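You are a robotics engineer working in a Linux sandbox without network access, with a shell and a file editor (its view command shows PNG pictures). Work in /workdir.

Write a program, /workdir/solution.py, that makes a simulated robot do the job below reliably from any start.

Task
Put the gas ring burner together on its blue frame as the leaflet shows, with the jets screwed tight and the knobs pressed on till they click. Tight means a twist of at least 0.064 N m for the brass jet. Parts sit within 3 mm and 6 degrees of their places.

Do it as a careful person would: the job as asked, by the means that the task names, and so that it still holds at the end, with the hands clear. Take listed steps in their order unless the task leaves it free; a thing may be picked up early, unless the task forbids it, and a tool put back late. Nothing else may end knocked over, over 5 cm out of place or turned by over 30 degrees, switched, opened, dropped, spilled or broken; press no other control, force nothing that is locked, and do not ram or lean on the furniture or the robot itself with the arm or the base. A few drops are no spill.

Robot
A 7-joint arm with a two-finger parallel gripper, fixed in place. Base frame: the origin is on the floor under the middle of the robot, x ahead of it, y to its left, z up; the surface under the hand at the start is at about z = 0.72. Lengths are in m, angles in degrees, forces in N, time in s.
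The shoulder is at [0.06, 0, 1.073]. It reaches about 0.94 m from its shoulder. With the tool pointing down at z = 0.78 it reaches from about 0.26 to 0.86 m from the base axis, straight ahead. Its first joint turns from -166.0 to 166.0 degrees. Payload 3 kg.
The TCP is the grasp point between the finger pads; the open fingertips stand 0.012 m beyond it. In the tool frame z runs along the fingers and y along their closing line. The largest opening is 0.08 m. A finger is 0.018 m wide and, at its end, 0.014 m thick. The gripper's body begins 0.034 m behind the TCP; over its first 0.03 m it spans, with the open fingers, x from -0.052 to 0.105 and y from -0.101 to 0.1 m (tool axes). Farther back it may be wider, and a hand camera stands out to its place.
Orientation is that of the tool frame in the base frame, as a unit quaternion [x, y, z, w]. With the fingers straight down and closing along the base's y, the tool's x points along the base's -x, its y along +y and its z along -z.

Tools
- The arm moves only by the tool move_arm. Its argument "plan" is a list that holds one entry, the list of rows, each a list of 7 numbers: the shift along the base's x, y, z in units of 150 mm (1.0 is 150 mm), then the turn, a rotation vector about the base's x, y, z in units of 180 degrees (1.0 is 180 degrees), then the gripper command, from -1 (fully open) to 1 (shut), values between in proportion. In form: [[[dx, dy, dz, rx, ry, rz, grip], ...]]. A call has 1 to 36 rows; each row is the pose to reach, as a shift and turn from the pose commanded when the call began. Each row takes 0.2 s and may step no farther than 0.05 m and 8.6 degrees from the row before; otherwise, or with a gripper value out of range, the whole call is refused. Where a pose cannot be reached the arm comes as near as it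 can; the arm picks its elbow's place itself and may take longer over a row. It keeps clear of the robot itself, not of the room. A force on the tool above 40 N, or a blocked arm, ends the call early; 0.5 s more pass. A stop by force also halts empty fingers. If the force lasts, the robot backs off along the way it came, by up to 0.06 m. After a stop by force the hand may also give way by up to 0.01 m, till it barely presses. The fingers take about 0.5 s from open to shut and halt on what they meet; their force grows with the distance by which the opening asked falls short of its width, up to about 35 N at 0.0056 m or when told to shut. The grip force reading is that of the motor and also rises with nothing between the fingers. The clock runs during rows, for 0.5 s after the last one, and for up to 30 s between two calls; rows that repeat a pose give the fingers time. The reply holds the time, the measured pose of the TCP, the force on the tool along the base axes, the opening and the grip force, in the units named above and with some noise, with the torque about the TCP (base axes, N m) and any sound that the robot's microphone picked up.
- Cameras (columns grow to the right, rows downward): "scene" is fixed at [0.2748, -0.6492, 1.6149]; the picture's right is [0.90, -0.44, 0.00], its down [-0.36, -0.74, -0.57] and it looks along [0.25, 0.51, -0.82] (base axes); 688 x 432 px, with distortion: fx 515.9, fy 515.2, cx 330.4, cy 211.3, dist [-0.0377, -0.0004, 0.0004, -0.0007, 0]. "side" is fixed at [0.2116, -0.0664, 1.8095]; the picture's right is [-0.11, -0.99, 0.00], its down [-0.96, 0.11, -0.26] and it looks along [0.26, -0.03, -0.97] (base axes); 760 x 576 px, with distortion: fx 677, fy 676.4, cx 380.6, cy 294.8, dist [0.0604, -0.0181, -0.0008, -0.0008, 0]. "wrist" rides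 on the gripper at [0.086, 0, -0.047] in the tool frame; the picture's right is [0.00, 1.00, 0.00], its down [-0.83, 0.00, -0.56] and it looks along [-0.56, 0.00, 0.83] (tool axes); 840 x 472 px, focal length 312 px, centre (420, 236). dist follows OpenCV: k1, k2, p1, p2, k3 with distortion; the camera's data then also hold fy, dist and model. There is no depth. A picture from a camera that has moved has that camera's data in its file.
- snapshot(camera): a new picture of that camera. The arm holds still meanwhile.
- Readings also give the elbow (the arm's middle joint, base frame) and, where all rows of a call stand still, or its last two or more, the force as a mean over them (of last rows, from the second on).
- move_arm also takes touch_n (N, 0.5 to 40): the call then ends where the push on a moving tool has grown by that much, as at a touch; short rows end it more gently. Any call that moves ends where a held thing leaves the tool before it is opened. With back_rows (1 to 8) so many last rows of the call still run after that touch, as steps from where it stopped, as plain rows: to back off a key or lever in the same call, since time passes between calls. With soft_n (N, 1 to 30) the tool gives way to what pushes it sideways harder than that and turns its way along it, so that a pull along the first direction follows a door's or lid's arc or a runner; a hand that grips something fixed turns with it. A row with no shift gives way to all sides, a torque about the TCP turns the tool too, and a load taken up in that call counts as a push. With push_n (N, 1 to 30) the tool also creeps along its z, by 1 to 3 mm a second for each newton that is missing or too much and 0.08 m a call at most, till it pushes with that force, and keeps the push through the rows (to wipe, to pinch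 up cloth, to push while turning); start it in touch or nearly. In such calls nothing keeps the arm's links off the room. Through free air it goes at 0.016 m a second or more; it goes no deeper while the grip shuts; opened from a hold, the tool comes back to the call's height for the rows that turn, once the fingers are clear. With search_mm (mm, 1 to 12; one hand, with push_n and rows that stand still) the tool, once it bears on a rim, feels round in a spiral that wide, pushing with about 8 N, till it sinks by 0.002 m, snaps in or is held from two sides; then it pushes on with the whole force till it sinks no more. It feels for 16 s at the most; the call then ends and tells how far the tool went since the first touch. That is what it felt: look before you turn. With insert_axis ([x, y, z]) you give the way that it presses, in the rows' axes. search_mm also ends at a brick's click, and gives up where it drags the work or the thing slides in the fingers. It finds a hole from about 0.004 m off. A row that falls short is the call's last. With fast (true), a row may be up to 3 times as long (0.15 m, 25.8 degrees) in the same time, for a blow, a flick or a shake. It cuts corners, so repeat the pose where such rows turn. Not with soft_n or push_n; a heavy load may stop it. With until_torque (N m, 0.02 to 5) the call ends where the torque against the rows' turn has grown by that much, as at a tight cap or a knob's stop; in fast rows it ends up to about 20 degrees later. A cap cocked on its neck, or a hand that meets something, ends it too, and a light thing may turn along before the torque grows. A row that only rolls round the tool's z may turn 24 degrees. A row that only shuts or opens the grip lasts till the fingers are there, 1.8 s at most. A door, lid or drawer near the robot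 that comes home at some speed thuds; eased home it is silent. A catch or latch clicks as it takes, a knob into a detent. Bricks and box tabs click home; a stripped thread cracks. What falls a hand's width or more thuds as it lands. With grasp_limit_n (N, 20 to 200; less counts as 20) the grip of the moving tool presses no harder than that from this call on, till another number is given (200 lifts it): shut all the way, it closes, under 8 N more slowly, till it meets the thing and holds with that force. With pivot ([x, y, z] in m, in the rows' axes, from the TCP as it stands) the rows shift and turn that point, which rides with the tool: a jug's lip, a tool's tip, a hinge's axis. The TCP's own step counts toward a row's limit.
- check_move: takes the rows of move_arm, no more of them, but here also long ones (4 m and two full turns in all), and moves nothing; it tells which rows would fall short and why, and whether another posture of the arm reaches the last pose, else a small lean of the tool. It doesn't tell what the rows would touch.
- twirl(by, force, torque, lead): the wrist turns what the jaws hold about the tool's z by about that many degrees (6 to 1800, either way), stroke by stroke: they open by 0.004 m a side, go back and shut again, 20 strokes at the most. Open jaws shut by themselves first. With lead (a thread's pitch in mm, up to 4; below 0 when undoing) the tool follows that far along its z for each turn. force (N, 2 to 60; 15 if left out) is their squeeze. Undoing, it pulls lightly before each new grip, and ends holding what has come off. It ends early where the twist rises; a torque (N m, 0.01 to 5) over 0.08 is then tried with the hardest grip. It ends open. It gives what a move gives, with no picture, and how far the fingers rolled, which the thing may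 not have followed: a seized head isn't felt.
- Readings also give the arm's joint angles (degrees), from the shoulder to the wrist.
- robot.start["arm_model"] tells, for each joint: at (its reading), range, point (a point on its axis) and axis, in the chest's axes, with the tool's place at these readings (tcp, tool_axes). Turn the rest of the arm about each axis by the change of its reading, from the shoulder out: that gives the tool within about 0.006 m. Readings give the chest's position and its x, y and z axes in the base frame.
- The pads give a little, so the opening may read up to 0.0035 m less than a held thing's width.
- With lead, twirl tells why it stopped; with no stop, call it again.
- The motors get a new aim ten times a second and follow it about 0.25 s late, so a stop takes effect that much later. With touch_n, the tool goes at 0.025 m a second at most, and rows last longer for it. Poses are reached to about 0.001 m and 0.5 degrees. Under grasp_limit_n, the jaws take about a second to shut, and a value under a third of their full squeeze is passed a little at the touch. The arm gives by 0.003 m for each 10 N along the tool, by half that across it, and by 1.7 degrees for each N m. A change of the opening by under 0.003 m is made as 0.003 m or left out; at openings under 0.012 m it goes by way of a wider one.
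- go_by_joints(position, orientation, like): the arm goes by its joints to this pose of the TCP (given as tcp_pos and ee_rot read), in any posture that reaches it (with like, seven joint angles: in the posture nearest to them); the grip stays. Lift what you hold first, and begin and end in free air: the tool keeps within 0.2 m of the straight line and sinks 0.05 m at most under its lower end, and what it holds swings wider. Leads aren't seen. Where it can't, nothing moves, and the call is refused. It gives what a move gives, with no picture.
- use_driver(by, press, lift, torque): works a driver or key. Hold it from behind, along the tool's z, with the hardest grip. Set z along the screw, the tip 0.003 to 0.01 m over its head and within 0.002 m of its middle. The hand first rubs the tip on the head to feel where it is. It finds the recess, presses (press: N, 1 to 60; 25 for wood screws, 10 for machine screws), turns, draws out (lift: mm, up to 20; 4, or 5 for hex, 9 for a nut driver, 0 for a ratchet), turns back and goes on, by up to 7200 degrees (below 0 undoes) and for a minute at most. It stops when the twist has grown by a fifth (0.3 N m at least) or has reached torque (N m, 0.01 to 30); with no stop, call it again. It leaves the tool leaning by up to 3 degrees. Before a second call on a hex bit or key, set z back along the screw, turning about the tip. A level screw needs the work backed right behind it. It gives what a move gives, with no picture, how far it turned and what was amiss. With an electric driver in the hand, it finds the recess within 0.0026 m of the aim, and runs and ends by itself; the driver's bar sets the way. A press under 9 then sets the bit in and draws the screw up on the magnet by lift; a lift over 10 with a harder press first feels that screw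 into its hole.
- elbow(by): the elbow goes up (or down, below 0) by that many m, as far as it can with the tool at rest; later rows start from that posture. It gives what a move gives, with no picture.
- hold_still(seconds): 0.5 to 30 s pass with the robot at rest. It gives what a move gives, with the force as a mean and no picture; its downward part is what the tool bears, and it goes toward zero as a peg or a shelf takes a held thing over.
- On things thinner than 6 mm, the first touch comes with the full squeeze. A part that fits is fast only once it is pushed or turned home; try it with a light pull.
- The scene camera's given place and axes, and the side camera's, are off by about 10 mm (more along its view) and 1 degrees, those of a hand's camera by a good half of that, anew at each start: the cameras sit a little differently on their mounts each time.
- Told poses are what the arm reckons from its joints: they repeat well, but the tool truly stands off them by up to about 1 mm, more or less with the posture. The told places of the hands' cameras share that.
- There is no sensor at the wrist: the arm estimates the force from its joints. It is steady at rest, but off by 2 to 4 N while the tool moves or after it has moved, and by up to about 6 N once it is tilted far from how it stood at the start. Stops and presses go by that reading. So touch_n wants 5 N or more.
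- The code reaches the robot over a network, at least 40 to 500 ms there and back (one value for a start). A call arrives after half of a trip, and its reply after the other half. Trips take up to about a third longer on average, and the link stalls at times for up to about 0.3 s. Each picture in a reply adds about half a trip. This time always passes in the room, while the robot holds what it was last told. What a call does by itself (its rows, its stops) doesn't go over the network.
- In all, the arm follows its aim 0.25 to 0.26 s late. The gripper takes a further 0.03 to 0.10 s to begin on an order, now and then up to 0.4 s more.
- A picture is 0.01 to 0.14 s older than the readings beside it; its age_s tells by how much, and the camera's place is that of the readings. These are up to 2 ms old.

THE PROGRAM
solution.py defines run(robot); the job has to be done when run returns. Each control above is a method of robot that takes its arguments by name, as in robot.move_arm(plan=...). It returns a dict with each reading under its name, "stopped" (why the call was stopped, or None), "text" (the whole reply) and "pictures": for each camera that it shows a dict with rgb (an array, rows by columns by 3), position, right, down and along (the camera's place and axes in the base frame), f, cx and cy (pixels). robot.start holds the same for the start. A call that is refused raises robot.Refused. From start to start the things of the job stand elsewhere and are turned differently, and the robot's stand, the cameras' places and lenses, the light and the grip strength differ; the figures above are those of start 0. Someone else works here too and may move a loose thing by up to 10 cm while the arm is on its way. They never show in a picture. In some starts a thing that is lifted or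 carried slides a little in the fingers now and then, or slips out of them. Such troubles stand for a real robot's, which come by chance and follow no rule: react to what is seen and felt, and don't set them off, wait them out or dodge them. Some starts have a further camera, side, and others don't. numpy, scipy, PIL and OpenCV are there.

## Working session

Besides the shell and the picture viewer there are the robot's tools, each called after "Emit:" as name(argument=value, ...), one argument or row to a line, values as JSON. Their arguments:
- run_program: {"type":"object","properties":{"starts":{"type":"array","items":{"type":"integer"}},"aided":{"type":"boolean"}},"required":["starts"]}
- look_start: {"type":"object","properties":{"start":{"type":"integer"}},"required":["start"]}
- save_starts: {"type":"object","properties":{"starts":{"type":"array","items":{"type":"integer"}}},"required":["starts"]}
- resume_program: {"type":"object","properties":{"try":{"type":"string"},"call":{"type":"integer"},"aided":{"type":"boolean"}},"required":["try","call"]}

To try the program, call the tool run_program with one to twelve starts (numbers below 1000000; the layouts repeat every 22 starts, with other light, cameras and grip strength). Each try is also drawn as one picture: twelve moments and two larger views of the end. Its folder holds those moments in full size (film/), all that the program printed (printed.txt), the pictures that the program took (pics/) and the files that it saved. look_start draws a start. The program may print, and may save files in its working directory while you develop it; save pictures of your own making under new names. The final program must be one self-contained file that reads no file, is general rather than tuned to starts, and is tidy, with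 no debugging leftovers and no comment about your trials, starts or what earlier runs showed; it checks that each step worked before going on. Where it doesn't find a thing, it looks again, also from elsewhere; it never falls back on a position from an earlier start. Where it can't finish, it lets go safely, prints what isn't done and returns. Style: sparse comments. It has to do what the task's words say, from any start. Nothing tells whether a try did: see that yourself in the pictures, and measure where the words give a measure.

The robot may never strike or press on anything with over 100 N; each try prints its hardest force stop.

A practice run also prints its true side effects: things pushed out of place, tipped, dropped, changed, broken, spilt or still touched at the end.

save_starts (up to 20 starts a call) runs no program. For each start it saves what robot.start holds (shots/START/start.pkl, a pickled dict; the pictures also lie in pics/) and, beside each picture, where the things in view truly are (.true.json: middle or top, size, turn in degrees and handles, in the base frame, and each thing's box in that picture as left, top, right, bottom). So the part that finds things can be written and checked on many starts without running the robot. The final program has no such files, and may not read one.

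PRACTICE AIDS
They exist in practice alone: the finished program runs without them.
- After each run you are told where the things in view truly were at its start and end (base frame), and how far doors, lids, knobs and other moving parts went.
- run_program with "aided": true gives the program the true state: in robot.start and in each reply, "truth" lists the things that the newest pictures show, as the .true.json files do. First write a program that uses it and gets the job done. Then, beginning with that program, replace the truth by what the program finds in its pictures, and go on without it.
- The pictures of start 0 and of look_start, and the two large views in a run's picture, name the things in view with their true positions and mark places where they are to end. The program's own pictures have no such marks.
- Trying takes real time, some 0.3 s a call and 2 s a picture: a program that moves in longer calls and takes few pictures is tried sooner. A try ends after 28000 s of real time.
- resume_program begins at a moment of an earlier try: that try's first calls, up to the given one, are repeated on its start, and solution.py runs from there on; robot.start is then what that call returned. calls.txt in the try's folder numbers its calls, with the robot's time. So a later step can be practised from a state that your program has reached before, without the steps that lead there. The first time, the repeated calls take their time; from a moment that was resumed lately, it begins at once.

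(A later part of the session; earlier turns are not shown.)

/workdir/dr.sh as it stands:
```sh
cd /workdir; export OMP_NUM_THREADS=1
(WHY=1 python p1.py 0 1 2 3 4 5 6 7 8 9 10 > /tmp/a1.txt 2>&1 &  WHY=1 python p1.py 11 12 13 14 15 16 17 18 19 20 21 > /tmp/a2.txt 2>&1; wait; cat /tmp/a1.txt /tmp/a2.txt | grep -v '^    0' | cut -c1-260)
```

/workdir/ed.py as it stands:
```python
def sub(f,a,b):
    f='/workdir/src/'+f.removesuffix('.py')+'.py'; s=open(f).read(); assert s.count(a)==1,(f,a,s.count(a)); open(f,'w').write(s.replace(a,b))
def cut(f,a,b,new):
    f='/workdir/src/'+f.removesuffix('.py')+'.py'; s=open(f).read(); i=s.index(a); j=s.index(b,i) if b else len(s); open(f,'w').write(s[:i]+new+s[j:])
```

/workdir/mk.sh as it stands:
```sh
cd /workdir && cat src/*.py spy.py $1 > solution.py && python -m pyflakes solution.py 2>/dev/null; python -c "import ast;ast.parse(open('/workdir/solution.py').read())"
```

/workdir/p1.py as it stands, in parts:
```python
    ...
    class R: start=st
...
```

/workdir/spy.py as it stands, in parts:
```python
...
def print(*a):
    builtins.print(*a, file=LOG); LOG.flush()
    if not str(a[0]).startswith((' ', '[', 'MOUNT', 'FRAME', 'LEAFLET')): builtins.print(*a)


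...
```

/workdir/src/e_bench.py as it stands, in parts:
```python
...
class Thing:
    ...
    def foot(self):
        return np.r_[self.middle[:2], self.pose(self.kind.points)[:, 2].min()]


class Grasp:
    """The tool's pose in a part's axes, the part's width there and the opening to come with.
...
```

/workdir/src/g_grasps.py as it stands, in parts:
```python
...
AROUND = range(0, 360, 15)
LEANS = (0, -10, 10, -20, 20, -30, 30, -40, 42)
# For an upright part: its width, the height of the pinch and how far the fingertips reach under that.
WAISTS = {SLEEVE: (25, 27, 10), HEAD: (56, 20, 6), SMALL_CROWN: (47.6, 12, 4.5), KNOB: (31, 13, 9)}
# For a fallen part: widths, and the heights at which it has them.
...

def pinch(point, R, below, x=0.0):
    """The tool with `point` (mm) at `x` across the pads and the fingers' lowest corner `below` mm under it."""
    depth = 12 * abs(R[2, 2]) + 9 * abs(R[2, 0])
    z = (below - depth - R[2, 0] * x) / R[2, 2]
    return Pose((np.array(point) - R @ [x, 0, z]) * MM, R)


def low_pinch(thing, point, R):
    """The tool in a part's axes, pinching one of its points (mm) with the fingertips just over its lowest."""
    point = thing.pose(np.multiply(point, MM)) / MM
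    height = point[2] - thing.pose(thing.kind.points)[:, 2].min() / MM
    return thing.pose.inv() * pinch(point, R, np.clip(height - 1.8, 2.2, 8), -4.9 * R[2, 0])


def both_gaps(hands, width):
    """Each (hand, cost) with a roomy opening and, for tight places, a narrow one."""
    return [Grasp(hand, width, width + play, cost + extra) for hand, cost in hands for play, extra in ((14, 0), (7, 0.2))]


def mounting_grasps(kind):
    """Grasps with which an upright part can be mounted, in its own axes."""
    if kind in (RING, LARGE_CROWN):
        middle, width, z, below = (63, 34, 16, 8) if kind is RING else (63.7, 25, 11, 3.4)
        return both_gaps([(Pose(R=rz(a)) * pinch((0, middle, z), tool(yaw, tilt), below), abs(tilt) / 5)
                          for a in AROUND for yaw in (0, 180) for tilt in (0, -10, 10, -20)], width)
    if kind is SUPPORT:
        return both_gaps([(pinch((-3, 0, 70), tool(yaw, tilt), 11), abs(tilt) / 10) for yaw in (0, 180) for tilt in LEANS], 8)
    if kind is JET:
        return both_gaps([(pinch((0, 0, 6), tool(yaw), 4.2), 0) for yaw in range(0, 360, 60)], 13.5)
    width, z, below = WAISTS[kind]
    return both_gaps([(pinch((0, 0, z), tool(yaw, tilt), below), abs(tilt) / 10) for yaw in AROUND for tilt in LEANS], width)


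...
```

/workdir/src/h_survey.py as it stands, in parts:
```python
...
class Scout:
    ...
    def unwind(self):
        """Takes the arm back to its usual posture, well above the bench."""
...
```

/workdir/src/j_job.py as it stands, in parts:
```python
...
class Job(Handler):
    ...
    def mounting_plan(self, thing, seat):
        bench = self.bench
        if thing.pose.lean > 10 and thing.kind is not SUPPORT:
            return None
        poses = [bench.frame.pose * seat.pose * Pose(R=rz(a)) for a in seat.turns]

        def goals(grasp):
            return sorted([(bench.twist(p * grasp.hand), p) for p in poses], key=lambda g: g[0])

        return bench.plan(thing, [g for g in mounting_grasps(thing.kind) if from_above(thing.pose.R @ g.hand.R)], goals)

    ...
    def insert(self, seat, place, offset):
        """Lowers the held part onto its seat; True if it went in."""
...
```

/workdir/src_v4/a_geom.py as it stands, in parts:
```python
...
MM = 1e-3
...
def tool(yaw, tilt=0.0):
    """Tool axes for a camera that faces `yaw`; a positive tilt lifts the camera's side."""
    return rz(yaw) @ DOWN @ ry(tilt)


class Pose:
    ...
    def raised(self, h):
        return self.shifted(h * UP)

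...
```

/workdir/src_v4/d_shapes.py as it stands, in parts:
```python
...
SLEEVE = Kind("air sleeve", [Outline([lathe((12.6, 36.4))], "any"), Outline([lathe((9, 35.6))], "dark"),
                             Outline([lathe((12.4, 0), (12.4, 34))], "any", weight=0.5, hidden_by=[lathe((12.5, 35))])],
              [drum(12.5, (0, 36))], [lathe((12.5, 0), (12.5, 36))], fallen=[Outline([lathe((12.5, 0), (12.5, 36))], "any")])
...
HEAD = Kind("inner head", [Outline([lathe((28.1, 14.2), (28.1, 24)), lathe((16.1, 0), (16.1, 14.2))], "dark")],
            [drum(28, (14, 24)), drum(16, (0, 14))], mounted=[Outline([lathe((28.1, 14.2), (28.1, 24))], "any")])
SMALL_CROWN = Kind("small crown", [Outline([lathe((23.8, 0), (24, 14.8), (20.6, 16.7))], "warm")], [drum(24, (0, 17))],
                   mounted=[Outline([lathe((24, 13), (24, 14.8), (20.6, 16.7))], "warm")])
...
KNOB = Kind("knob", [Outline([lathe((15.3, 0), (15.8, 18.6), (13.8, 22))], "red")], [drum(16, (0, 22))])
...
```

Emit:
run_program(
  starts=[9,14,7,18,19,23,24],
  aided=true,
)

```text
start 9: the program ran to its end; ended at 1309 s after 473 calls; force stops 0; side effects: none; picture: runs/021_start9/film.png
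truly, at the start (base frame, m): air sleeve middle [0.732, -0.56, 0.738], turned -4.0 degrees; air sleeve middle [0.465, -0.412, 0.738], turned -11.0 degrees; air sleeve middle [0.489, -0.602, 0.738], turned -148.0 degrees; outer burner ring middle [0.562, -0.013, 0.732], turned -89.0 degrees; inner burner head middle [0.421, -0.145, 0.732], turned 134.0 degrees; large brass crown middle [0.863, 0.124, 0.728], turned 131.0 degrees; small brass crown middle [0.433, 0.131, 0.728], turned 160.0 degrees; pan support middle [0.652, -0.394, 0.768], turned -4.0 degrees; pan support middle [0.648, -0.438, 0.768], turned -4.0 degrees; pan support middle [0.645, -0.482, 0.768], turned -4.0 degrees; pan support middle [0.642, -0.526, 0.768], turned -4.0 degrees; brass jet middle [0.38, -0.313, 0.727], turned 20.0 degrees; brass jet middle [0.726, -0.365, 0.727], turned 67.0 degrees; brass jet middle [0.758, -0.506, 0.727], turned 7.0 degrees; red valve knob middle [0.615, 0.213, 0.731], turned -130.0 degrees; red valve knob middle [0.42, 0.024, 0.731], turned -8.0 degrees
truly, at the end (base frame, m): air sleeve middle [0.651, -0.168, 0.76], turned -123.0 degrees; air sleeve middle [0.65, -0.231, 0.76], turned 17.0 degrees; air sleeve middle [0.65, -0.293, 0.76], turned -163.0 degrees; outer burner ring middle [0.651, -0.23, 0.781], turned -90.0 degrees; inner burner head middle [0.65, -0.23, 0.781], turned 134.0 degrees; large brass crown middle [0.65, -0.23, 0.795], turned 101.0 degrees; small brass crown middle [0.651, -0.23, 0.795], turned 115.0 degrees; pan support middle [0.592, -0.172, 0.783], turned 135.0 degrees; pan support middle [0.592, -0.289, 0.783], turned -135.0 degrees; pan support middle [0.708, -0.288, 0.783], turned -45.0 degrees; pan support middle [0.709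, -0.172, 0.783], turned 45.0 degrees; brass jet middle [0.65, -0.23, 0.757], turned -143.0 degrees; brass jet middle [0.65, -0.293, 0.757], turned 165.0 degrees; brass jet middle [0.65, -0.167, 0.757], turned 94.0 degrees; red valve knob middle [0.521, -0.194, 0.765], turned 170.0 degrees; red valve knob middle [0.521, -0.266, 0.765], turned -55.0 degrees
The burner is assembled.

start 14: the program ran to its end; ended at 1297 s after 456 calls; force stops 0; side effects: none; picture: runs/021_start14/film.png
truly, at the start (base frame, m): air sleeve middle [0.577, -0.429, 0.738], turned -87.0 degrees; air sleeve middle [0.434, -0.226, 0.738], turned -112.0 degrees; air sleeve middle [0.75, -0.498, 0.738], turned 47.0 degrees; outer burner ring middle [0.581, 0.037, 0.732], turned -85.0 degrees; inner burner head middle [0.717, 0.021, 0.732], turned -1.0 degrees; large brass crown middle [0.636, 0.266, 0.728], turned 88.0 degrees; small brass crown middle [0.827, 0.155, 0.728], turned -152.0 degrees; pan support middle [0.657, -0.349, 0.768], turned 0.0 degrees; pan support middle [0.657, -0.393, 0.768], turned 0.0 degrees; pan support middle [0.657, -0.437, 0.768], turned 0.0 degrees; pan support middle [0.657, -0.481, 0.768], turned 0.0 degrees; brass jet middle [0.743, -0.372, 0.727], turned -25.0 degrees; brass jet middle [0.798, -0.443, 0.727], turned 80.0 degrees; brass jet middle [0.548, -0.544, 0.727], turned 153.0 degrees; red valve knob middle [0.451, 0.285, 0.731], turned 107.0 degrees; red valve knob middle [0.411, -0.142, 0.731], turned 128.0 degrees
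truly, at the end (base frame, m): air sleeve middle [0.65, -0.243, 0.76], turned -72.0 degrees; air sleeve middle [0.651, -0.18, 0.76], turned -97.0 degrees; air sleeve middle [0.65, -0.117, 0.76], turned -73.0 degrees; outer burner ring middle [0.65, -0.18, 0.781], turned -90.0 degrees; inner burner head middle [0.651, -0.18, 0.781], turned -16.0 degrees; large brass crown middle [0.65, -0.181, 0.795], turned 43.0 degrees; small brass crown middle [0.651, -0.18, 0.795], turned 148.0 degrees; pan support middle [0.708, -0.122, 0.783], turned 45.0 degrees; pan support middle [0.592, -0.122, 0.783], turned 134.0 degrees; pan support middle [0.592, -0.238, 0.783], turned -135.0 degrees; pan support middle [0.708, -0.238, 0.783], turned -45.0 degrees; brass jet middle [0.65, -0.117, 0.757], turned -72.0 degrees; brass jet middle [0.65, -0.243, 0.757], turned -53.0 degrees; brass jet middle [0.65, -0.18, 0.757], turned -24.0 degrees; red valve knob middle [0.521, -0.144, 0.765], turned 62.0 degrees; red valve knob middle [0.521, -0.216, 0.765], turned 114.0 degrees
Trying again: the jet cannot be taken as it lies
MOVED #82 brass jet [[0.798, -0.443, 0.727]] -> [0.789, -0.42, 0.727] 91
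The burner is assembled.

start 7: the program ran to its end; ended at 1257 s after 450 calls; force stops 0; side effects: none; picture: runs/021_start7/film.png
truly, at the start (base frame, m): air sleeve middle [0.837, 0.009, 0.738], turned 144.0 degrees; air sleeve middle [0.567, 0.105, 0.738], turned -114.0 degrees; air sleeve middle [0.918, 0.195, 0.738], turned 115.0 degrees; outer burner ring middle [0.45, 0.439, 0.732], turned -43.0 degrees; inner burner head middle [0.596, 0.523, 0.732], turned 141.0 degrees; large brass crown middle [0.276, 0.632, 0.728], turned -122.0 degrees; small brass crown middle [0.66, 0.622, 0.728], turned -13.0 degrees; pan support middle [0.73, 0.163, 0.768], turned 57.0 degrees; pan support middle [0.766, 0.139, 0.768], turned 57.0 degrees; pan support middle [0.803, 0.115, 0.768], turned 57.0 degrees; pan support middle [0.84, 0.091, 0.768], turned 57.0 degrees; brass jet middle [0.498, 0.135, 0.727], turned -86.0 degrees; brass jet middle [0.473, 0.255, 0.727], turned 54.0 degrees; brass jet middle [0.692, -0.086, 0.727], turned -60.0 degrees; red valve knob middle [0.286, 0.356, 0.731], turned 0.0 degrees; red valve knob middle [0.353, 0.151, 0.731], turned -20.0 degrees
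truly, at the end (base frame, m): air sleeve middle [0.703, 0.289, 0.76], turned -123.0 degrees; air sleeve middle [0.658, 0.333, 0.76], turned -99.0 degrees; air sleeve middle [0.613, 0.378, 0.76], turned -36.0 degrees; outer burner ring middle [0.659, 0.333, 0.781], turned -45.0 degrees; inner burner head middle [0.658, 0.333, 0.781], turned 126.0 degrees; large brass crown middle [0.659, 0.332, 0.795], turned -167.0 degrees; small brass crown middle [0.657, 0.332, 0.795], turned 2.0 degrees; pan support middle [0.741, 0.333, 0.783], turned 0.0 degrees; pan support middle [0.577, 0.333, 0.783], turned 180.0 degrees; pan support middle [0.659, 0.251, 0.783], turned -90.0 degrees; pan support middle [0.659, 0.414, 0.783], turned 90.0 degrees; brass jet middle [0.658, 0.333, 0.757], turned 20.0 degrees; brass jet middle [0.703, 0.288, 0.757], turned 19.0 degrees; brass jet middle [0.614, 0.377, 0.757], turned 37.0 degrees; red valve knob middle [0.542, 0.267, 0.765], turned -15.0 degrees; red valve knob middle [0.593, 0.216, 0.765], turned -35.0 degrees
The burner is assembled.

start 18: the program ran to its end; ended at 1889 s after 641 calls; force stops 0; side effects: none; picture: runs/021_start18/film.png
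truly, at the start (base frame, m): air sleeve middle [0.39, -0.103, 0.738], turned 33.0 degrees; air sleeve middle [0.421, -0.318, 0.738], turned -90.0 degrees; air sleeve middle [0.581, -0.355, 0.738], turned 122.0 degrees; outer burner ring middle [0.578, 0.083, 0.732], turned -90.0 degrees; inner burner head middle [0.729, 0.05, 0.732], turned 87.0 degrees; large brass crown middle [0.475, 0.308, 0.728], turned 66.0 degrees; small brass crown middle [0.903, 0.111, 0.728], turned 131.0 degrees; pan support middle [0.667, -0.3, 0.768], turned 0.0 degrees; pan support middle [0.667, -0.344, 0.768], turned 0.0 degrees; pan support middle [0.668, -0.388, 0.768], turned 0.0 degrees; pan support middle [0.668, -0.432, 0.768], turned 0.0 degrees; brass jet middle [0.752, -0.312, 0.727], turned 159.0 degrees; brass jet middle [0.389, -0.173, 0.727], turned -27.0 degrees; brass jet middle [0.535, -0.346, 0.727], turned -151.0 degrees; red valve knob middle [0.827, 0.095, 0.731], turned -2.0 degrees; red valve knob middle [0.378, 0.107, 0.731], turned -161.0 degrees
truly, at the end (base frame, m): air sleeve middle [0.65, -0.13, 0.76], turned 48.0 degrees; air sleeve middle [0.65, -0.193, 0.76], turned -105.0 degrees; air sleeve middle [0.65, -0.067, 0.76], turned 137.0 degrees; outer burner ring middle [0.65, -0.13, 0.781], turned -90.0 degrees; inner burner head middle [0.65, -0.13, 0.781], turned 72.0 degrees; large brass crown middle [0.475, 0.308, 0.728], turned 66.0 degrees; small brass crown middle [0.966, 0.046, 0.729], turned 174.0 degrees; pan support middle [0.667, -0.3, 0.768], turned 0.0 degrees; pan support middle [0.667, -0.344, 0.768], turned 0.0 degrees; pan support middle [0.668, -0.388, 0.768], turned 0.0 degrees; pan support middle [0.668, -0.432, 0.768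], turned 0.0 degrees; brass jet middle [0.65, -0.067, 0.757], turned -9.0 degrees; brass jet middle [0.65, -0.13, 0.757], turned 172.0 degrees; brass jet middle [0.649, -0.193, 0.757], turned -61.0 degrees; red valve knob middle [0.827, 0.095, 0.731], turned -2.0 degrees; red valve knob middle [0.378, 0.107, 0.731], turned -161.0 degrees
MOVED #161 brass jet [[0.752, -0.312, 0.727]] -> [0.754, -0.287, 0.727] 90
MOVED #304 small brass crown [[0.903, 0.111, 0.728]] -> [0.966, 0.046, 0.729] 0
Trying again: the small crown was missed by the fingers
Trying again: no small crown is to be seen
Trying again: no small crown is to be seen
Trying again: no small crown is to be seen
Trying again: no small crown is to be seen
Trying again: no small crown is to be seen
Trying again: no small crown is to be seen
Not finished, as no small crown is to be seen. Still to do: small crown, large crown, pan support, pan support, pan support, pan support, knob, knob

start 19: the program ran to its end; ended at 1312 s after 442 calls; force stops 0; side effects: none; picture: runs/021_start19/film.png
truly, at the start (base frame, m): air sleeve middle [0.507, -0.421, 0.738], turned 166.0 degrees; air sleeve middle [0.452, -0.215, 0.738], turned 75.0 degrees; air sleeve middle [0.553, -0.437, 0.738], turned -175.0 degrees; outer burner ring middle [0.571, -0.064, 0.732], turned -89.0 degrees; inner burner head middle [0.725, -0.117, 0.732], turned 77.0 degrees; large brass crown middle [0.75, 0.156, 0.728], turned 88.0 degrees; small brass crown middle [0.725, -0.023, 0.729], turned 125.0 degrees; pan support middle [0.651, -0.436, 0.768], turned -2.0 degrees; pan support middle [0.65, -0.48, 0.768], turned -2.0 degrees; pan support middle [0.648, -0.524, 0.768], turned -2.0 degrees; pan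 support middle [0.646, -0.567, 0.768], turned -2.0 degrees; brass jet middle [0.374, -0.47, 0.727], turned 139.0 degrees; brass jet middle [0.763, -0.467, 0.727], turned 89.0 degrees; brass jet middle [0.402, -0.536, 0.727], turned -162.0 degrees; red valve knob middle [0.42, 0.115, 0.731], turned 26.0 degrees; red valve knob middle [0.579, 0.086, 0.731], turned 27.0 degrees
truly, at the end (base frame, m): air sleeve middle [0.65, -0.343, 0.76], turned 150.0 degrees; air sleeve middle [0.65, -0.28, 0.76], turned 91.0 degrees; air sleeve middle [0.649, -0.217, 0.76], turned -165.0 degrees; outer burner ring middle [0.65, -0.28, 0.781], turned -90.0 degrees; inner burner head middle [0.65, -0.28, 0.781], turned 61.0 degrees; large brass crown middle [0.65, -0.28, 0.795], turned 43.0 degrees; small brass crown middle [0.65, -0.28, 0.795], turned 110.0 degrees; pan support middle [0.708, -0.222, 0.783], turned 45.0 degrees; pan support middle [0.708, -0.338, 0.783], turned -45.0 degrees; pan support middle [0.592, -0.222, 0.783], turned 135.0 degrees; pan support middle [0.593, -0.338, 0.783], turned -135.0 degrees; brass jet middle [0.65, -0.28, 0.757], turned -22.0 degrees; brass jet middle [0.65, -0.217, 0.757], turned -23.0 degrees; brass jet middle [0.65, -0.343, 0.757], turned -74.0 degrees; red valve knob middle [0.521, -0.316, 0.765], turned -32.0 degrees; red valve knob middle [0.521, -0.244, 0.765], turned -19.0 degrees
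MOVED #23 brass jet [[0.374, -0.47, 0.727]] -> [0.367, -0.535, 0.727] 90
Trying again: the jet is not where it was
MOVED #184 brass jet [[0.763, -0.467, 0.727]] -> [0.768, -0.444, 0.727] 93
The burner is assembled.

start 23: the program ran to its end; ended at 1182 s after 438 calls; force stops 1, the hardest at 42 N; side effects: none; picture: runs/021_start23/film.png
truly, at the start (base frame, m): air sleeve middle [0.418, -0.414, 0.738], turned 100.0 degrees; air sleeve middle [0.683, -0.433, 0.738], turned -14.0 degrees; air sleeve middle [0.428, -0.281, 0.738], turned 82.0 degrees; outer burner ring middle [0.566, 0.132, 0.732], turned -91.0 degrees; inner burner head middle [0.798, 0.196, 0.732], turned 58.0 degrees; large brass crown middle [0.664, 0.381, 0.728], turned -117.0 degrees; small brass crown middle [0.702, 0.137, 0.728], turned 93.0 degrees; pan support middle [0.629, -0.239, 0.768], turned -8.0 degrees; pan support middle [0.623, -0.283, 0.768], turned -8.0 degrees; pan support middle [0.617, -0.326, 0.768], turned -8.0 degrees; pan support middle [0.611, -0.37, 0.768], turned -8.0 degrees; brass jet middle [0.541, -0.331, 0.727], turned 82.0 degrees; brass jet middle [0.42, -0.236, 0.727], turned -109.0 degrees; brass jet middle [0.425, -0.042, 0.727], turned 97.0 degrees; red valve knob middle [0.379, 0.353, 0.731], turned 98.0 degrees; red valve knob middle [0.442, 0.075, 0.731], turned -63.0 degrees
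truly, at the end (base frame, m): air sleeve middle [0.649, -0.143, 0.76], turned 159.0 degrees; air sleeve middle [0.649, -0.017, 0.76], turned -150.0 degrees; air sleeve middle [0.65, -0.08, 0.76], turned 114.0 degrees; outer burner ring middle [0.65, -0.08, 0.781], turned -90.0 degrees; inner burner head middle [0.649, -0.08, 0.781], turned -2.0 degrees; large brass crown middle [0.649, -0.081, 0.795], turned -162.0 degrees; small brass crown middle [0.65, -0.08, 0.795], turned 78.0 degrees; pan support middle [0.708, -0.022, 0.783], turned 45.0 degrees; pan support middle [0.707, -0.138, 0.783], turned -45.0 degrees; pan support middle [0.592, -0.022, 0.783], turned 135.0 degrees; pan support middle [0.591, -0.138, 0.783], turned -135.0 degrees; brass jet middle [0.649, -0.017, 0.757], turned -8.0 degrees; brass jet middle [0.649, -0.143, 0.757], turned 6.0 degrees; red valve knob middle [0.52, -0.044, 0.765], turned 37.0 degrees; red valve knob middle [0.52, -0.116, 0.765], turned -77.0 degrees; burner frame middle [0.625, -0.08, 0.743], turned -90.0 degrees
MOVED #77 brass jet [[0.42, -0.236, 0.727]] -> [0.335, -0.258, 0.727] 90
Trying again: the jet is not where it was
The burner is assembled.

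start 24: the program ran to its end; ended at 1020 s after 382 calls; force stops 1, the hardest at 43 N; side effects: none; picture: runs/021_start24/film.png
truly, at the start (base frame, m): air sleeve middle [0.385, -0.166, 0.738], turned -23.0 degrees; air sleeve middle [0.47, -0.408, 0.738], turned -45.0 degrees; air sleeve middle [0.549, -0.439, 0.738], turned -179.0 degrees; outer burner ring middle [0.563, 0.026, 0.732], turned -91.0 degrees; inner burner head middle [0.714, 0.06, 0.732], turned 175.0 degrees; large brass crown middle [0.579, 0.246, 0.728], turned 85.0 degrees; small brass crown middle [0.72, 0.147, 0.728], turned -54.0 degrees; pan support middle [0.662, -0.364, 0.768], turned 18.0 degrees; pan support middle [0.676, -0.406, 0.768], turned 18.0 degrees; pan support middle [0.69, -0.448, 0.768], turned 18.0 degrees; pan support middle [0.704, -0.49, 0.768], turned 18.0 degrees; brass jet middle [0.532, -0.373, 0.727], turned -167.0 degrees; brass jet middle [0.418, -0.473, 0.727], turned -143.0 degrees; brass jet middle [0.466, -0.262, 0.727], turned -89.0 degrees; red valve knob middle [0.429, 0.199, 0.731], turned 28.0 degrees; red valve knob middle [0.444, -0.098, 0.731], turned 41.0 degrees
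truly, at the end (base frame, m): air sleeve middle [0.649, -0.179, 0.76], turned -22.0 degrees; air sleeve middle [0.65, -0.243, 0.76], turned -15.0 degrees; air sleeve middle [0.649, -0.116, 0.76], turned -150.0 degrees; outer burner ring middle [0.649, -0.18, 0.781], turned -90.0 degrees; inner burner head middle [0.649, -0.179, 0.781], turned 145.0 degrees; large brass crown middle [0.649, -0.179, 0.795], turned 40.0 degrees; small brass crown middle [0.649, -0.179, 0.795], turned -84.0 degrees; pan support middle [0.707, -0.121, 0.783], turned 46.0 degrees; pan support middle [0.708, -0.237, 0.783], turned -45.0 degrees; pan support middle [0.591, -0.121, 0.783], turned 135.0 degrees; pan support middle [0.591, -0.238, 0.783], turned -135.0 degrees; brass jet middle [0.649, -0.116, 0.757], turned -8.0 degrees; brass jet middle [0.65, -0.242, 0.757], turned -23.0 degrees; brass jet middle [0.649, -0.179, 0.757], turned -23.0 degrees; red valve knob middle [0.52, -0.144, 0.765], turned -1.0 degrees; red valve knob middle [0.52, -0.216, 0.765], turned 27.0 degrees
The burner is assembled.
```

```bash
cd /workdir && grep -n -B12 -A22 'MOVED #304' runs/021_start18/log.txt | cut -c1-220; grep -A1 -E '^#(29[89]|30[0-9]) ' runs/021_start18/texts.txt | cut -c1-420; grep LEAF runs/021_start18/log.txt; cat ld.py
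```

```text
165-[987 s, call 283] inner head
166-  inspect inner head [-0.3  0.2  0. ] share 1.00 n 181 err 0.20 pic 285 TRUE [ 0.7  0.5 -0.1] tilt 0/0
167-  close [-0.1 -0.2  0. ] 1.00 234 sight 8.3 pic 287 TRUE [ 0.9  0.6 -0.1] tilt 0/0
168-  shut 55.0 of 56.0 tilt 0 roll 0 grip 37.2 off [ 0.6 -0.5  0.4]
169-  held [ 0.1  0.  -0. ] 0.29/0.37 [ 0.2 -0.5 -1.4] 0.44/0.43 [ 1.2 -2.  -4.6] 0.42/0.55 [-0.8  1.9  3.3] 0.55/0.43 [-0.4  5.3 -4.3] 0.51/0.37 pic 292 TRUE [ 0.8  0.4 -0.4] tilt 0/0
170-  frame [-0.2   0.46  0.24] 0.67/0.38 200 [-0.25  0.58  0.31] 0.66/0.41 199 
171-  down -0.0 True [-1.3 -0.9  1.5]
172-  frame [ 0.29 -0.42 -0.11] 0.90/0.46 250 [ 0.32 -0.57 -0.18] 0.92/0.39 256 FAR
173-  placed inner head [0.4 0.2 0.2] 0.98 178 pic 297 TRUE [ 0.7  0.6 -0.1] tilt 0/0
174-[1013 s, call 297] small crown
175-  inspect small crown [-2.2 -2.   0. ] share 0.99 n 141 err 0.28 pic 299 TRUE [-1.3  0.1 -0.5] tilt 0/0
176-  close [-0.7  1.1  0. ] 1.00 198 sight 7.6 pic 302 TRUE [ 0.   0.6 -0.5] tilt 0/0
177:MOVED #304 small brass crown [[0.903, 0.111, 0.728]] -> [0.966, 0.046, 0.729] 0
178-  shut 0.0 of 47.6 tilt 42 roll 0 grip 29.6 off [-0.3  0.9 -0.7]
179-Trying again: the small crown was missed by the fingers
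180-  hint small crown [ 0.815 -0.091  0.762] 1.1
181-  hint small crown [ 0.815 -0.091  0.762] 0.6
182-[1166 s, call 356] small crown
183-Trying again: no small crown is to be seen
184-  hint small crown [ 0.815 -0.091  0.762] 1.1
185-  hint small crown [ 0.815 -0.091  0.762] 0.7
186-  frame [ 0.    0.19 -0.06] 0.96/0.40 1034 [ 0.    0.19 -0.06] 0.96/0.41 1037 
187-  placed outer ring [ 0.6  0.3 -0.3] 0.69 529 pic 404 TRUE [ 0.7  0.2 -0.1] tilt 0/0 yaw 0
188-  placed inner head [0.3 0.2 0.3] 0.95 215 pic 404 TRUE [ 0.7  0.2 -0.1] tilt 0/0
189-[1286 s, call 404] small crown
190-Trying again: no small crown is to be seen
191-  hint small crown [ 0.815 -0.091  0.762] 1.1
192-  hint small crown [ 0.815 -0.091  0.762] 0.6
193-  frame [-0.04  0.08  0.03] 0.96/0.42 1032 [-0.05  0.09  0.04] 0.96/0.42 1034 
194-  placed outer ring [ 0.6  0.3 -0.2] 0.70 536 pic 451 TRUE [ 0.7  0.1 -0.1] tilt 0/0 yaw 0
195-  placed inner head [0.4 0.2 0.1] 0.96 217 pic 451 TRUE [ 0.7  0.1 -0.1] tilt 0/0
196-[1406 s, call 451] small crown
197-Trying again: no small crown is to be seen
198-  hint small crown [ 0.815 -0.091  0.762] 1.1
199-  hint small crown [ 0.815 -0.091  0.762] 0.6
#298 move_arm {'plan': 18}
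   clock: 1019.0 | tcp_pos: [0.871, 0.1331, 0.8029] | ee_rot: [0.247, 0.934, -0.068, 0.251] | ft_force: [0.7, -0.9, 0.9] | mean force: [0.66, -1.02, 0.71] | moment: [0.22, -0.04, 0.17] | opening: 0.062 | grip_force: 0.0 | joint angles: [14.1, 62.8, -4.8, 66.8, -31.0, 31.5, 66.4]
#299 snapshot {'camera': 'wrist'}
   taken
#300 move_arm {'plan': 27}
   clock: 1026.4 | tcp_pos: [0.8953, 0.118, 0.7713] | ee_rot: [0.805, -0.48, 0.339, 0.078] | ft_force: [0.6, -1.7, 0.7] | moment: [0.13, 0.03, -0.08] | opening: 0.062 | grip_force: 0.1 | joint angles: [10.7, 76.1, 3.5, 46.9, -55.1, 45.1, -71.1]
#301 move_arm {'plan': 5}
   clock: 1028.3 | tcp_pos: [0.898, 0.1163, 0.768] | ee_rot: [0.861, -0.359, 0.333, 0.137] | ft_force: [0.3, -1.9, 0.8] | mean force: [-0.32, -2.22, 1.27] | moment: [0.3, -0.06, 0.06] | opening: 0.062 | grip_force: 0.1 | joint angles: [10.9, 78.4, 3.8, 43.5, -56.5, 46.9, -87.4]
#302 snapshot {'camera': 'wrist'}
   taken
#303 move_arm {'plan': 8, 'touch_n': 8}
   clock: 1031.4 | tcp_pos: [0.8972, 0.1173, 0.742] | ee_rot: [0.863, -0.356, 0.331, 0.136] | ft_force: [-0.2, -1.8, 1.4] | mean force: [-0.17, -1.69, 1.54] | moment: [0.4, 0.04, 0.01] | opening: 0.062 | grip_force: 0.0 | joint angles: [11.3, 84.0, 3.8, 37.1, -55.6, 47.2, -89.0]
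#304 move_arm {'plan': 1}
   clock: 1032.9 | tcp_pos: [0.8972, 0.1179, 0.7419] | ee_rot: [0.863, -0.356, 0.331, 0.136] | ft_force: [-0.2, -2.2, 1.2] | mean force: [-0.16, -1.96, 1.38] | moment: [0.38, 0.04, 0.2] | opening: 0.0 | grip_force: 29.6 | joint angles: [11.3, 84.1, 3.8, 36.9, -55.6, 47.2, -89.0]
#305 move_arm {'plan': 1}
   clock: 1034.4 | tcp_pos: [0.8973, 0.1179, 0.7421] | ee_rot: [0.863, -0.356, 0.331, 0.136] | ft_force: [-0.2, -2.3, 1.2] | mean force: [-0.2, -2.25, 1.2] | moment: [0.39, 0.04, 0.21] | opening: 0.062 | grip_force: 0.0 | joint angles: [11.3, 84.1, 3.8, 36.9, -55.6, 47.2, -89.0]
#306 move_arm {'plan': 4}
   clock: 1036.1 | tcp_pos: [0.8967, 0.1179, 0.7825] | ee_rot: [0.863, -0.356, 0.331, 0.136] | ft_force: [1.0, -2.0, 0.4] | mean force: [0.94, -1.94, 0.44] | moment: [0.19, 0.22, 0.01] | opening: 0.062 | grip_force: 0.2 | joint angles: [10.9, 75.2, 3.6, 47.2, -56.4, 46.4, -87.4]
#307 move_arm {'plan': 33}
   clock: 1043.8 | tcp_pos: [0.8577, 0.1844, 0.8843] | ee_rot: [0.148, 0.977, -0.1, 0.117] | ft_force: [1.1, -1.7, 0.1] | moment: [0.18, 0.1, -0.12] | opening: 0.08 | grip_force: 0.0 | joint angles: [14.8, 62.6, 2.7, 50.0, -21.1, 61.4, 42.3]
#308 move_arm {'plan': 10}
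   clock: 1046.6 | tcp_pos: [0.8462, 0.2012, 0.8934] | ee_rot: [0.479, 0.871, -0.051, 0.092] | ft_force: [0.3, -0.7, 1.9] | mean force: [0.04, -0.64, 1.2] | moment: [0.16, 0.12, -0.05] | opening: 0.08 | grip_force: 0.1 | joint angles: [17.0, 64.6, -0.5, 43.6, -12.0, 68.9, 78.5]
#309 snapshot {'camera': 'wrist'}
   taken
LEAFLET [0.7877726924386452, -0.19618056940572925, 0.7201183139469094, 2.4110366958053304]
from dev import *
import glob as _g
exec(source(sorted(_g.glob('/workdir/src/*.py'))))
class Run:
    def __init__(s,d):
        s.d=d=sorted(_g.glob(f'/workdir/runs/{d}*'),key=len)[0]; s.h={int(k):v for k,v in json.load(open(d+'/hands.json')).items()}
        fs=sorted([f for f in _g.glob(d+'/pics/*.png') if int(os.path.basename(f).split('_')[0])>0],key=lambda f:int(os.path.basename(f).split('_')[0]))
        s.f=dict(zip(sorted(s.h)[1:],fs[len(fs)-len(s.h)+1:])); s.f[0]=d+'/pics/000_wrist.png'
        s.mount=CAMERA
        for l in open(d+('/log.txt' if os.path.exists(d+'/log.txt') else '/printed.txt')):
            if l.startswith('MOUNT'): x=eval(l[5:]); s.mount=Pose(x[:3],rot(x[3:]))
    def pic(s,n,f=None):
        f=f or s.f[n]; p=json.load(open(f[:-3]+'json')); p['rgb']=cv2.imread(f)[...,::-1].copy(); return p
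    def view(s,n):
        p,q,op=s.h[n]; v=View(s.pic(n),opening=op)
        if 'wrist' in s.f[n]: v.hand=Pose(p,v.told.R@CAMERA.R.T); v.cam=v.hand*s.mount
        else: v.opening=None
        return v
    def fixed(s): return [View(s.pic(0,f)) for f in sorted(_g.glob(s.d+'/pics/000_s*.png'))]
if __name__=='__main__':
    import argparse
    p=argparse.ArgumentParser();p.add_argument('run');p.add_argument('n',type=int,nargs='+');p.add_argument('-c',type=int,default=3);p.add_argument('-s',type=float,default=1.25);p.add_argument('--crop',type=int,nargs=4,default=[170,130,670,472]);p.add_argument('-f',action='store_true');p.add_argument('-g',type=float,default=1)
    a=p.parse_args();r=Run(a.run);ims=[]
    for n in a.n:
        im=cv2.imread(r.f[n]); c=a.crop
        if not a.f: im=im[c[1]:c[3],c[0]:c[2]]
        im=np.ascontiguousarray(im); cv2.putText(im,str(n),(4,16),0,.55,(0,255,255),1); ims.append(im)
    mont(ims,'/workdir/v/m.png',a.c,.75 if a.f and a.s==1.25 else a.s,gain=a.g)
```

```bash
cd /workdir && export OMP_NUM_THREADS=1 && cat > /tmp/e.py <<'E'
import sys; sys.path.insert(0,'/workdir')
from ed import *
sub('g_grasps','''def low_pinch(''','''def waist_pinch(kind, R):
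    """The tool right over the middle of an upright round part, which would squirt out if pinched short of that."""
    return Pose([0, 0, (WAISTS[kind][1] + finger_depth(R)) * MM], R)


def low_pinch(''')
sub('g_grasps','''def pinch(point, R, below, x=0.0):''','''def finger_depth(R):
    """How far the fingers' lowest corner is under the TCP, in mm."""
    return 12 * abs(R[2, 2]) + 9 * abs(R[2, 0])


def pinch(point, R, below, x=0.0):''')
sub('g_grasps','''    depth = 12 * abs(R[2, 2]) + 9 * abs(R[2, 0])
    z = (below - depth - R[2, 0] * x) / R[2, 2]''','''    z = (below - finger_depth(R) - R[2, 0] * x) / R[2, 2]''')
sub('g_grasps','''# For an upright part: its width, the height of the pinch and how far the fingertips reach under that.
WAISTS = {SLEEVE: (25, 27, 10), HEAD: (56, 20, 6), SMALL_CROWN: (47.6, 12, 4.5), KNOB: (31, 13, 9)}''','''# For an upright part: its width, and the height of the fingertips over its foot.
WAISTS = {SLEEVE: (25, 17), HEAD: (56, 14), SMALL_CROWN: (47.6, 7.5), KNOB: (31, 4)}''')
sub('g_grasps','''    width, z, below = WAISTS[kind]
    return both_gaps([(pinch((0, 0, z), tool(yaw, tilt), below), abs(tilt) / 10) for yaw in AROUND for tilt in LEANS], width)''','''    return both_gaps([(waist_pinch(kind, tool(yaw, tilt)), abs(tilt) / 10) for yaw in AROUND for tilt in LEANS], WAISTS[kind][0])''')
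sub('g_grasps','''        width, z, below = WAISTS[kind]
        point = (0, 0, z + 4 * (kind is SLEEVE))
        return [Grasp(pinch(point, R, below, -4.9 * R[2, 0]), width, width + 7, cost) for R, cost in ways]''','''        width, higher = WAISTS[kind][0], 4 * MM * (kind is SLEEVE)
        return [Grasp(waist_pinch(kind, R).raised(higher), width, width + 7, cost) for R, cost in ways]''')
E
python /tmp/e.py; sh mk.sh; grep -v -e '  frame' -e '   tw' runs/021_start14/log.txt | sed -n '/^\[/,/air sleeve/p' | head -70 | cut -c1-190; sh dr.sh | sed -E 's/^([0-9]+) .*je\/[0-9]+ /\1 /'
```

```text
[35 s, call 18] jet
  inspect jet [1.2 0.3 0. ] share 1.00 n 53 err 0.51 pic 20 TRUE [-2.1 -0.3 -0.2] tilt 90/90
  close [0.2 0.7 0. ] 0.74 54 sight 9.6 pic 22 TRUE [-2.  -0.1 -0.2] tilt 90/90
  shut 14.9 of 15.2 tilt -20 roll 0 grip 34.8 off [-0.2  0.1  0.2]
  held [-0.6 -0.  -0.1] 0.46/0.53 [-0.1 -4.   0. ] 1.00/0.19 [-0.1 -4.1  0.6] 1.00/0.16 [-0.2 -2.1 -2.5] 1.00/0.37 [-0.9  6.6 -1.8] 0.57/0.36 pic 27 TRUE [-0.2  0.1  1.2] tilt 22/22
  inspect jet [4.2 0.5 0. ] share 1.00 n 54 err 0.36 pic 32 TRUE [-0.9  0.1 -1. ] tilt 0/0
  close [-0.1  0.   0. ] 1.00 79 sight 8.9 pic 34 TRUE [-0.8  0.1 -1. ] tilt 0/0
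  shut 13.2 of 13.5 tilt 0 roll 0 grip 35.0 off [-0.1  0.2 -0.3]
  held [-0.4 -0.1  0. ] 0.71/0.53 [ 0.3 -0.7  0.3] 0.96/0.41 [ 1.1 -1.1 -0.9] 1.00/0.37 [ 0.3 -0.7  1.7] 0.96/0.36 [ 0.  11.6 -0. ] 0.10/0.62 pic 39 TRUE [-1.4 -0.7 -0.4] tilt 0/0
  down 4.6 True [-0.4  0.1  1.2]
  placed jet [-0.7  0.   2.9] 0.99 70 pic 44 TRUE [-1.3 -0.3  4. ] tilt 0/0
  stroke 120 from 55
  placed jet [-0.2 -0.4  0.9] 0.98 65 pic 72 TRUE [-1.   0.9 -0. ] tilt 0/0
[256 s, call 72] jet
  inspect jet [-1.6  0.3  0. ] share 1.00 n 60 err 0.39 pic 74 TRUE [ 0.3 -0.2 -0.2] tilt 90/90
Trying again: the jet cannot be taken as it lies
[273 s, call 74] jet
  inspect jet [-1.6  0.6  0. ] share 1.00 n 57 err 0.33 pic 78 TRUE [ 0.4  0.3 -0.2] tilt 90/90
  close [-0.3 -0.1  0. ] 0.94 74 sight 7.9 pic 80 TRUE [ 0.3  0.2 -0.2] tilt 90/90
MOVED #82 brass jet [[0.798, -0.443, 0.727]] -> [0.789, -0.42, 0.727] 91
  shut 16.4 of 16.5 tilt 30 roll 0 grip 34.7 off [0.  0.2 0.2]
  held [-0.1 -0.  -0. ] 0.03/0.68 [-0. -5. -0.] 0.20/0.69 [-2.  -2.2 -1.4] 0.25/0.58 [-0.3 -0.2 -3.5] 0.10/0.48 [-0.   9.4 -0.3] 0.00/inf pic 86 TRUE [2.4 0.7 0. ] tilt 90/89
  inspect jet [ 3.8 -0.1  0. ] share 1.00 n 54 err 0.37 pic 91 TRUE [-1.6  0.6 -0.2] tilt 90/90
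  inspect jet [-0.3  0.4  0. ] share 0.94 n 44 err 0.48 pic 93 TRUE [-1.2  0.8 -0.2] tilt 90/90
  close [-0.3  0.1  0. ] 0.77 56 sight 9.8 pic 95 TRUE [-1.1  1.  -0.2] tilt 90/90
  shut 14.7 of 15.2 tilt -25 roll 0 grip 34.9 off [ 0.5 -0.4  0.1]
  held [-0.2 -0.  -0.1] 0.63/0.65 [ 0.1 -3.5  0.2] 1.00/0.19 [ 0.1 -3.6  0.5] 1.00/0.16 [ 0.1 -3.  -0.1] 1.00/0.22 [-0.4  2.7 -6.6] 0.78/0.34 pic 100 TRUE [-0.3 -0.4  0.3] tilt 17/17
  inspect jet [2.7 1.3 0. ] share 0.98 n 55 err 0.32 pic 105 TRUE [-0.8 -0.1 -1. ] tilt 0/0
  close [ 0.4 -0.   0. ] 1.00 79 sight 8.9 pic 107 TRUE [-1.1 -0.2 -1. ] tilt 0/0
  shut 13.2 of 13.5 tilt 0 roll 0 grip 35.0 off [-0.1  0.1  0.1]
  held [-0.3 -0.1  0. ] 0.75/0.44 [ 0.2 -0.5  0.2] 0.92/0.51 [ 1. -1. -0.] 0.94/0.35 [ 0.3 -0.6  2.4] 0.96/0.42 [ 0.  11.7 -0.4] 0.12/0.64 pic 112 TRUE [-0.8 -0.6 -0.3] tilt 0/0
  down 4.8 True [-0.1 -0.8  1.5]
  placed jet [-0.5  0.2  2.9] 0.99 69 pic 117 TRUE [-1.  -0.7  4. ] tilt 0/0
  stroke 60 from -50
  placed jet [-0.3  0.3  1.1] 1.00 69 pic 169 TRUE [-0.6 -1.  -0. ] tilt 0/0
[614 s, call 169] jet
  inspect pan support [-0.1  0.1  0. ] share 0.96 n 92 err 0.36 pic 171 TRUE [-1.1 -0.1 -0.5] tilt 0/0 yaw -0
  close [ 0.7 -0.1  0. ] 0.69 100 sight 7.5 pic 173 TRUE [-1.9 -0.  -0.5] tilt 0/0 yaw -0
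  shut 8.0 of 8.0 tilt 0 roll 0 grip 35.0 off [ 0.6 -0.3  0.2]
  held [-0.4 -0.   0.2] 0.83/0.43 [-0.2 -0.8 -0.4] 1.00/0.42 [-0.3 -0.7 -0.4] 1.00/0.49 [-0.3 -0.7 -0.4] 0.99/0.45 [-0.1  5.7  3.5] 0.63/0.35 pic 178 TRUE [-1.1 -0.4 -0.3] tilt 1/0 yaw -1
  inspect jet [ 0.2 -0.7  0. ] share 0.98 n 59 err 0.48 pic 183 TRUE [-0.5 -0.8 -0.2] tilt 90/90
  close [-0.5 -0.2  0. ] 0.93 79 sight 8.8 pic 185 TRUE [-0.6 -0.5 -0.2] tilt 90/90
  shut 16.4 of 17.1 tilt 0 roll 0 grip 35.0 off [0.3 0.3 0.8]
  held [-0.1 -0.  -0. ] 0.66/0.44 [ 0.  -0.1  0. ] 0.65/0.45 [ 3.6 -1.  -1.3] 0.79/0.30 [-0.   3.2 -0.2] 0.24/0.22 [ 0.  10.1  0. ] 0.00/inf pic 190 TRUE [-0.7 -0.8 -0. ] tilt 90/90
  inspect jet [ 0.3 -0.9  0. ] share 1.00 n 61 err 0.33 pic 195 TRUE [-1.2 -0.1 -0.2] tilt 90/90
  close [0.3 0.  0. ] 0.99 78 sight 7.8 pic 197 TRUE [-1.5 -0.  -0.2] tilt 90/90
  shut 14.7 of 15.2 tilt 35 roll 0 grip 34.9 off [-0.2 -0.3  0.4]
  held [0.2 0.  0. ] 0.84/0.50 [ 0.1 -0.   0.3] 0.84/0.50 [ 0.6 -0.5  2.3] 0.88/0.44 [ 0.2 -0.3  1.3] 0.86/0.47 [ 0.  10.2  0.1] 0.10/0.62 pic 202 TRUE [-1.3  0.3 -0.7] tilt 27/27
  inspect jet [-5.7  0.9  0. ] share 1.00 n 56 err 0.36 pic 207 TRUE [-0.4 -0.9 -1. ] tilt 0/0
  close [-0.3 -0.3  0. ] 1.00 79 sight 8.8 pic 209 TRUE [-0.8 -0.7 -1. ] tilt 0/0
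  shut 13.2 of 13.5 tilt 0 roll 0 grip 34.9 off [ 0.1 -0.4  0. ]
  held [-0.3 -0.1  0. ] 0.81/0.59 [ 0.3 -0.6  0.4] 1.00/0.40 [ 0.8 -0.9  0.5] 1.00/0.30 [ 0.3 -0.6  1.9] 1.00/0.34 [ 0.  11.  -0.2] 0.10/0.84 pic 214 TRUE [-1.  -0.3 -0.1] tilt 1/0
  down 4.6 True [ 0.5 -0.3  2.3]
  placed jet [-0.6 -0.   3. ] 1.00 70 pic 219 TRUE [-1.3 -0.   4. ] tilt 0/0
  stroke 120 from 60
  placed jet [-0.2 -0.4  1.1] 1.00 70 pic 247 TRUE [-0.8  0.7 -0. ] tilt 0/0
[901 s, call 247] air sleeve
[926 s, call 261] air sleeve
  inspect air sleeve [0.2 0.2 0. ] share 0.94 n 188 err 0.42 pic 263 TRUE [-1.2 -0.4 -0.5] tilt 0/0
[950 s, call 275] air sleeve
  inspect pan support [-0.7  0.6  0. ] share 0.81 n 109 err 0.40 pic 277 TRUE [-1.1  0.1 -0.5] tilt 0/0 yaw -1
  close [1.1 0.1 0. ] 0.59 98 sight 7.5 pic 279 TRUE [-2.2 -0.  -0.5] tilt 0/0 yaw -0
  shut 8.0 of 8.0 tilt 0 roll 0 grip 35.2 off [-0.4 -0.2 -0.1]
  held [-0.9 -0.1  0.2] 0.88/0.47 [-0.2 -0.9  0.1] 0.99/0.46 [-0.3 -0.8 -0. ] 0.99/0.51 [-0.   5.2  3.9] 0.68/0.36 [ 0.   6.  -4.2] 0.55/0.38 pic 284 TRUE [-1.5 -0.7 -0.1] tilt 1/0 yaw 0
  touch 1.2 above stopped in row 7: the force on the tool changed by as much a [-1.1 -0.1  0.3]
  inspect air sleeve [-0.8  0.8  0. ] share 0.91 n 167 err 0.48 pic 291 TRUE [ 0.9  0.5 -0.5] tilt 0/0
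[1006 s, call 303] outer ring
  bosses 0.0 -0.76 next -0.09 n 23
  ring 0.95 pic 309 TRUE [-0.5 -0.7 -0.5] tilt 0/0 yaw 0
  inspect outer ring [ 0.1 -0.3  0. ] share 0.92 n 377 err 0.33 pic 312 TRUE [-0.7  0.7 -0.5] tilt 0/0 yaw 0
0 sl sl sl ri he cr cr su su su su kn kn
1 sl sl sl ri he cr cr su su su su kn kn
2 sl sl sl ri he cr cr su su su su(-10) kn kn
3 sl sl sl ri he cr cr su su su su(-10) kn kn
4 sl sl sl ri he cr(30) cr su su su su kn kn
5 sl sl sl ri he(-10) cr cr su su su su kn(-10) kn
6 sl sl sl ri he cr cr su su su su kn kn(-20)
7 sl sl SU:mv0>0 mv*40>40[3] sl ri he cr(42) cr su su su su kn kn
8 sl sl sl ri he cr cr su su su su(-10) kn kn
9 sl sl mv*35>35[4] sl ri he cr cr su su su su kn kn
10 sl sl sl ri he cr cr su su su su kn kn
11 sl sl sl(-10) ri he cr cr su su su(-10) su(-10) kn kn
12 sl sl sl ri he cr(-20) cr su su su su kn(-20) kn
13 sl sl sl ri unseen cr(-10) cr su su su su kn kn
14 sl sl(-10) SU:mv0>0 sl(-30) ri he cr cr su su su su kn kn
15 sl sl sl(-10) ri he cr cr su su su su kn kn
16 sl sl sl ri he cr cr su su su su kn(-10) kn
17 sl sl sl ri he cr(-10) cr su su su su kn kn
18 sl sl sl ri he cr(42) cr su su su su kn kn
19 sl sl sl ri he cr cr su su su su(-20) kn kn
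20 sl sl sl ri he cr cr su su su su kn kn
21 sl sl sl ri he cr(-10) cr(-10) su su su(-10) su(-10) kn kn
```

```bash
cd /workdir && cat > x5.py <<'E'


_assemble = Job.assemble
def assemble(self):
    self.unwind()
    print('UNWOUND', np.round(self.arm.joints), np.round(self.arm.pose.p, 3), self.arm.stopped)
    _assemble(self)
Job.assemble = assemble
E
sh mk.sh x5.py; cat inj.py; cat /tmp/plan.py; cat tort.py
```

```text
# dev only: drop parts on purpose
TORT = False
_travel = Job.travel
def _dropping(self, goal, opening=None):
    arm, bench = self.arm, self.bench
    if not hasattr(self, 'rng'):
        self.rng = np.random.default_rng(int(arm.robot.start['pictures']['wrist']['rgb'].sum()) + SALT); self.left = dict(PLAN)
    rng = self.rng
    if bench.held and self.holding() and not (TORT and bench.held.pose.p.any()) and self.left.get(bench.held.kind.name, 0) > 0 and bench.held.pose.lean < 10 and not self.setbacks:
        path = bench.route(goal, opening, roundabout=True)
        if path:
            self.left[bench.held.kind.name] -= 1
            k = int(rng.uniform(*SPAN) * len(path)); R = arm.pose
            if k and not arm.follow(path[:k], settle=0): raise Trouble("real slip")
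            if rng.uniform() < NASTY:
                h = arm.pose.raised(0.03); g = Pose(h.p, tool(heading(h.R[:, 1]) - 90, rng.choice([-28, 50, 64])))
                if bench.posture(g) is not None and bench.room(g, 0.08, load=True) > 0.01: arm.follow(between(arm.pose, h) + between(h, g)); path = [arm.pose] * (k + 4)
            o = arm.pose; rows = [[*((p.p - o.p) / .15), *(rotvec(p.R @ o.R.T) / 180), 1 - min(.08, self.width + .015) / .04] for p in (path + [path[-1]] * 4)[k:k + 3]]
            arm.take(arm.robot.move_arm(plan=[[[float(x) for x in r] for r in rows]])); arm.jaws(0)
            print('INJECTED drop of', bench.held.kind.name, 'call', arm.robot.n, np.round(o.p, 3))
            raise Trouble('dropped')
    _travel(self, goal, opening)
Job.travel = _dropping
TORT = True
SALT, SPAN, NASTY = 0, (0.1, 0.7), 0.6
PLAN = {'knob': 3, 'inner head': 3, 'air sleeve': 2, 'jet': 3, 'pan support': 3}


# dev only: drop and recover, without mounting
def _assemble(self):
    K = {s.kind.name: s for s in SEATS}
    for name, n in PLAN.items():
        for _ in range(3 * n + 3):
            try:
                if self.setbacks: self.clear_up()
                print('[%.0f s, call %d] %s' % (self.arm.reply['clock'], self.arm.robot.n, name)); self.arm.robot.keep(self)
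                b = self.bench; keep = b.loose(K[name].kind)
                fallen = [t for t in keep if t.pose.lean > 10]
                if fallen:
                    self.set_down(self.pick(self.next_to_move(fallen), self.moving_plan)); self.setbacks = 0; continue
                seat, place = self.fetch([K[name]]); self.setbacks = 0
                if getattr(self, 'left', PLAN)[name] == 0:
                    self.put_aside(); break
                b.held.pose = Pose()
                self.travel((b.frame.pose * place * b.in_hand.inv()).raised(seat.entry + 0.012))
            except (Trouble, self.arm.robot.Refused) as trouble:
                self.setbacks += 1; print('Trying again:', trouble)
                if self.setbacks > 3: break
Job.assemble = _assemble
```

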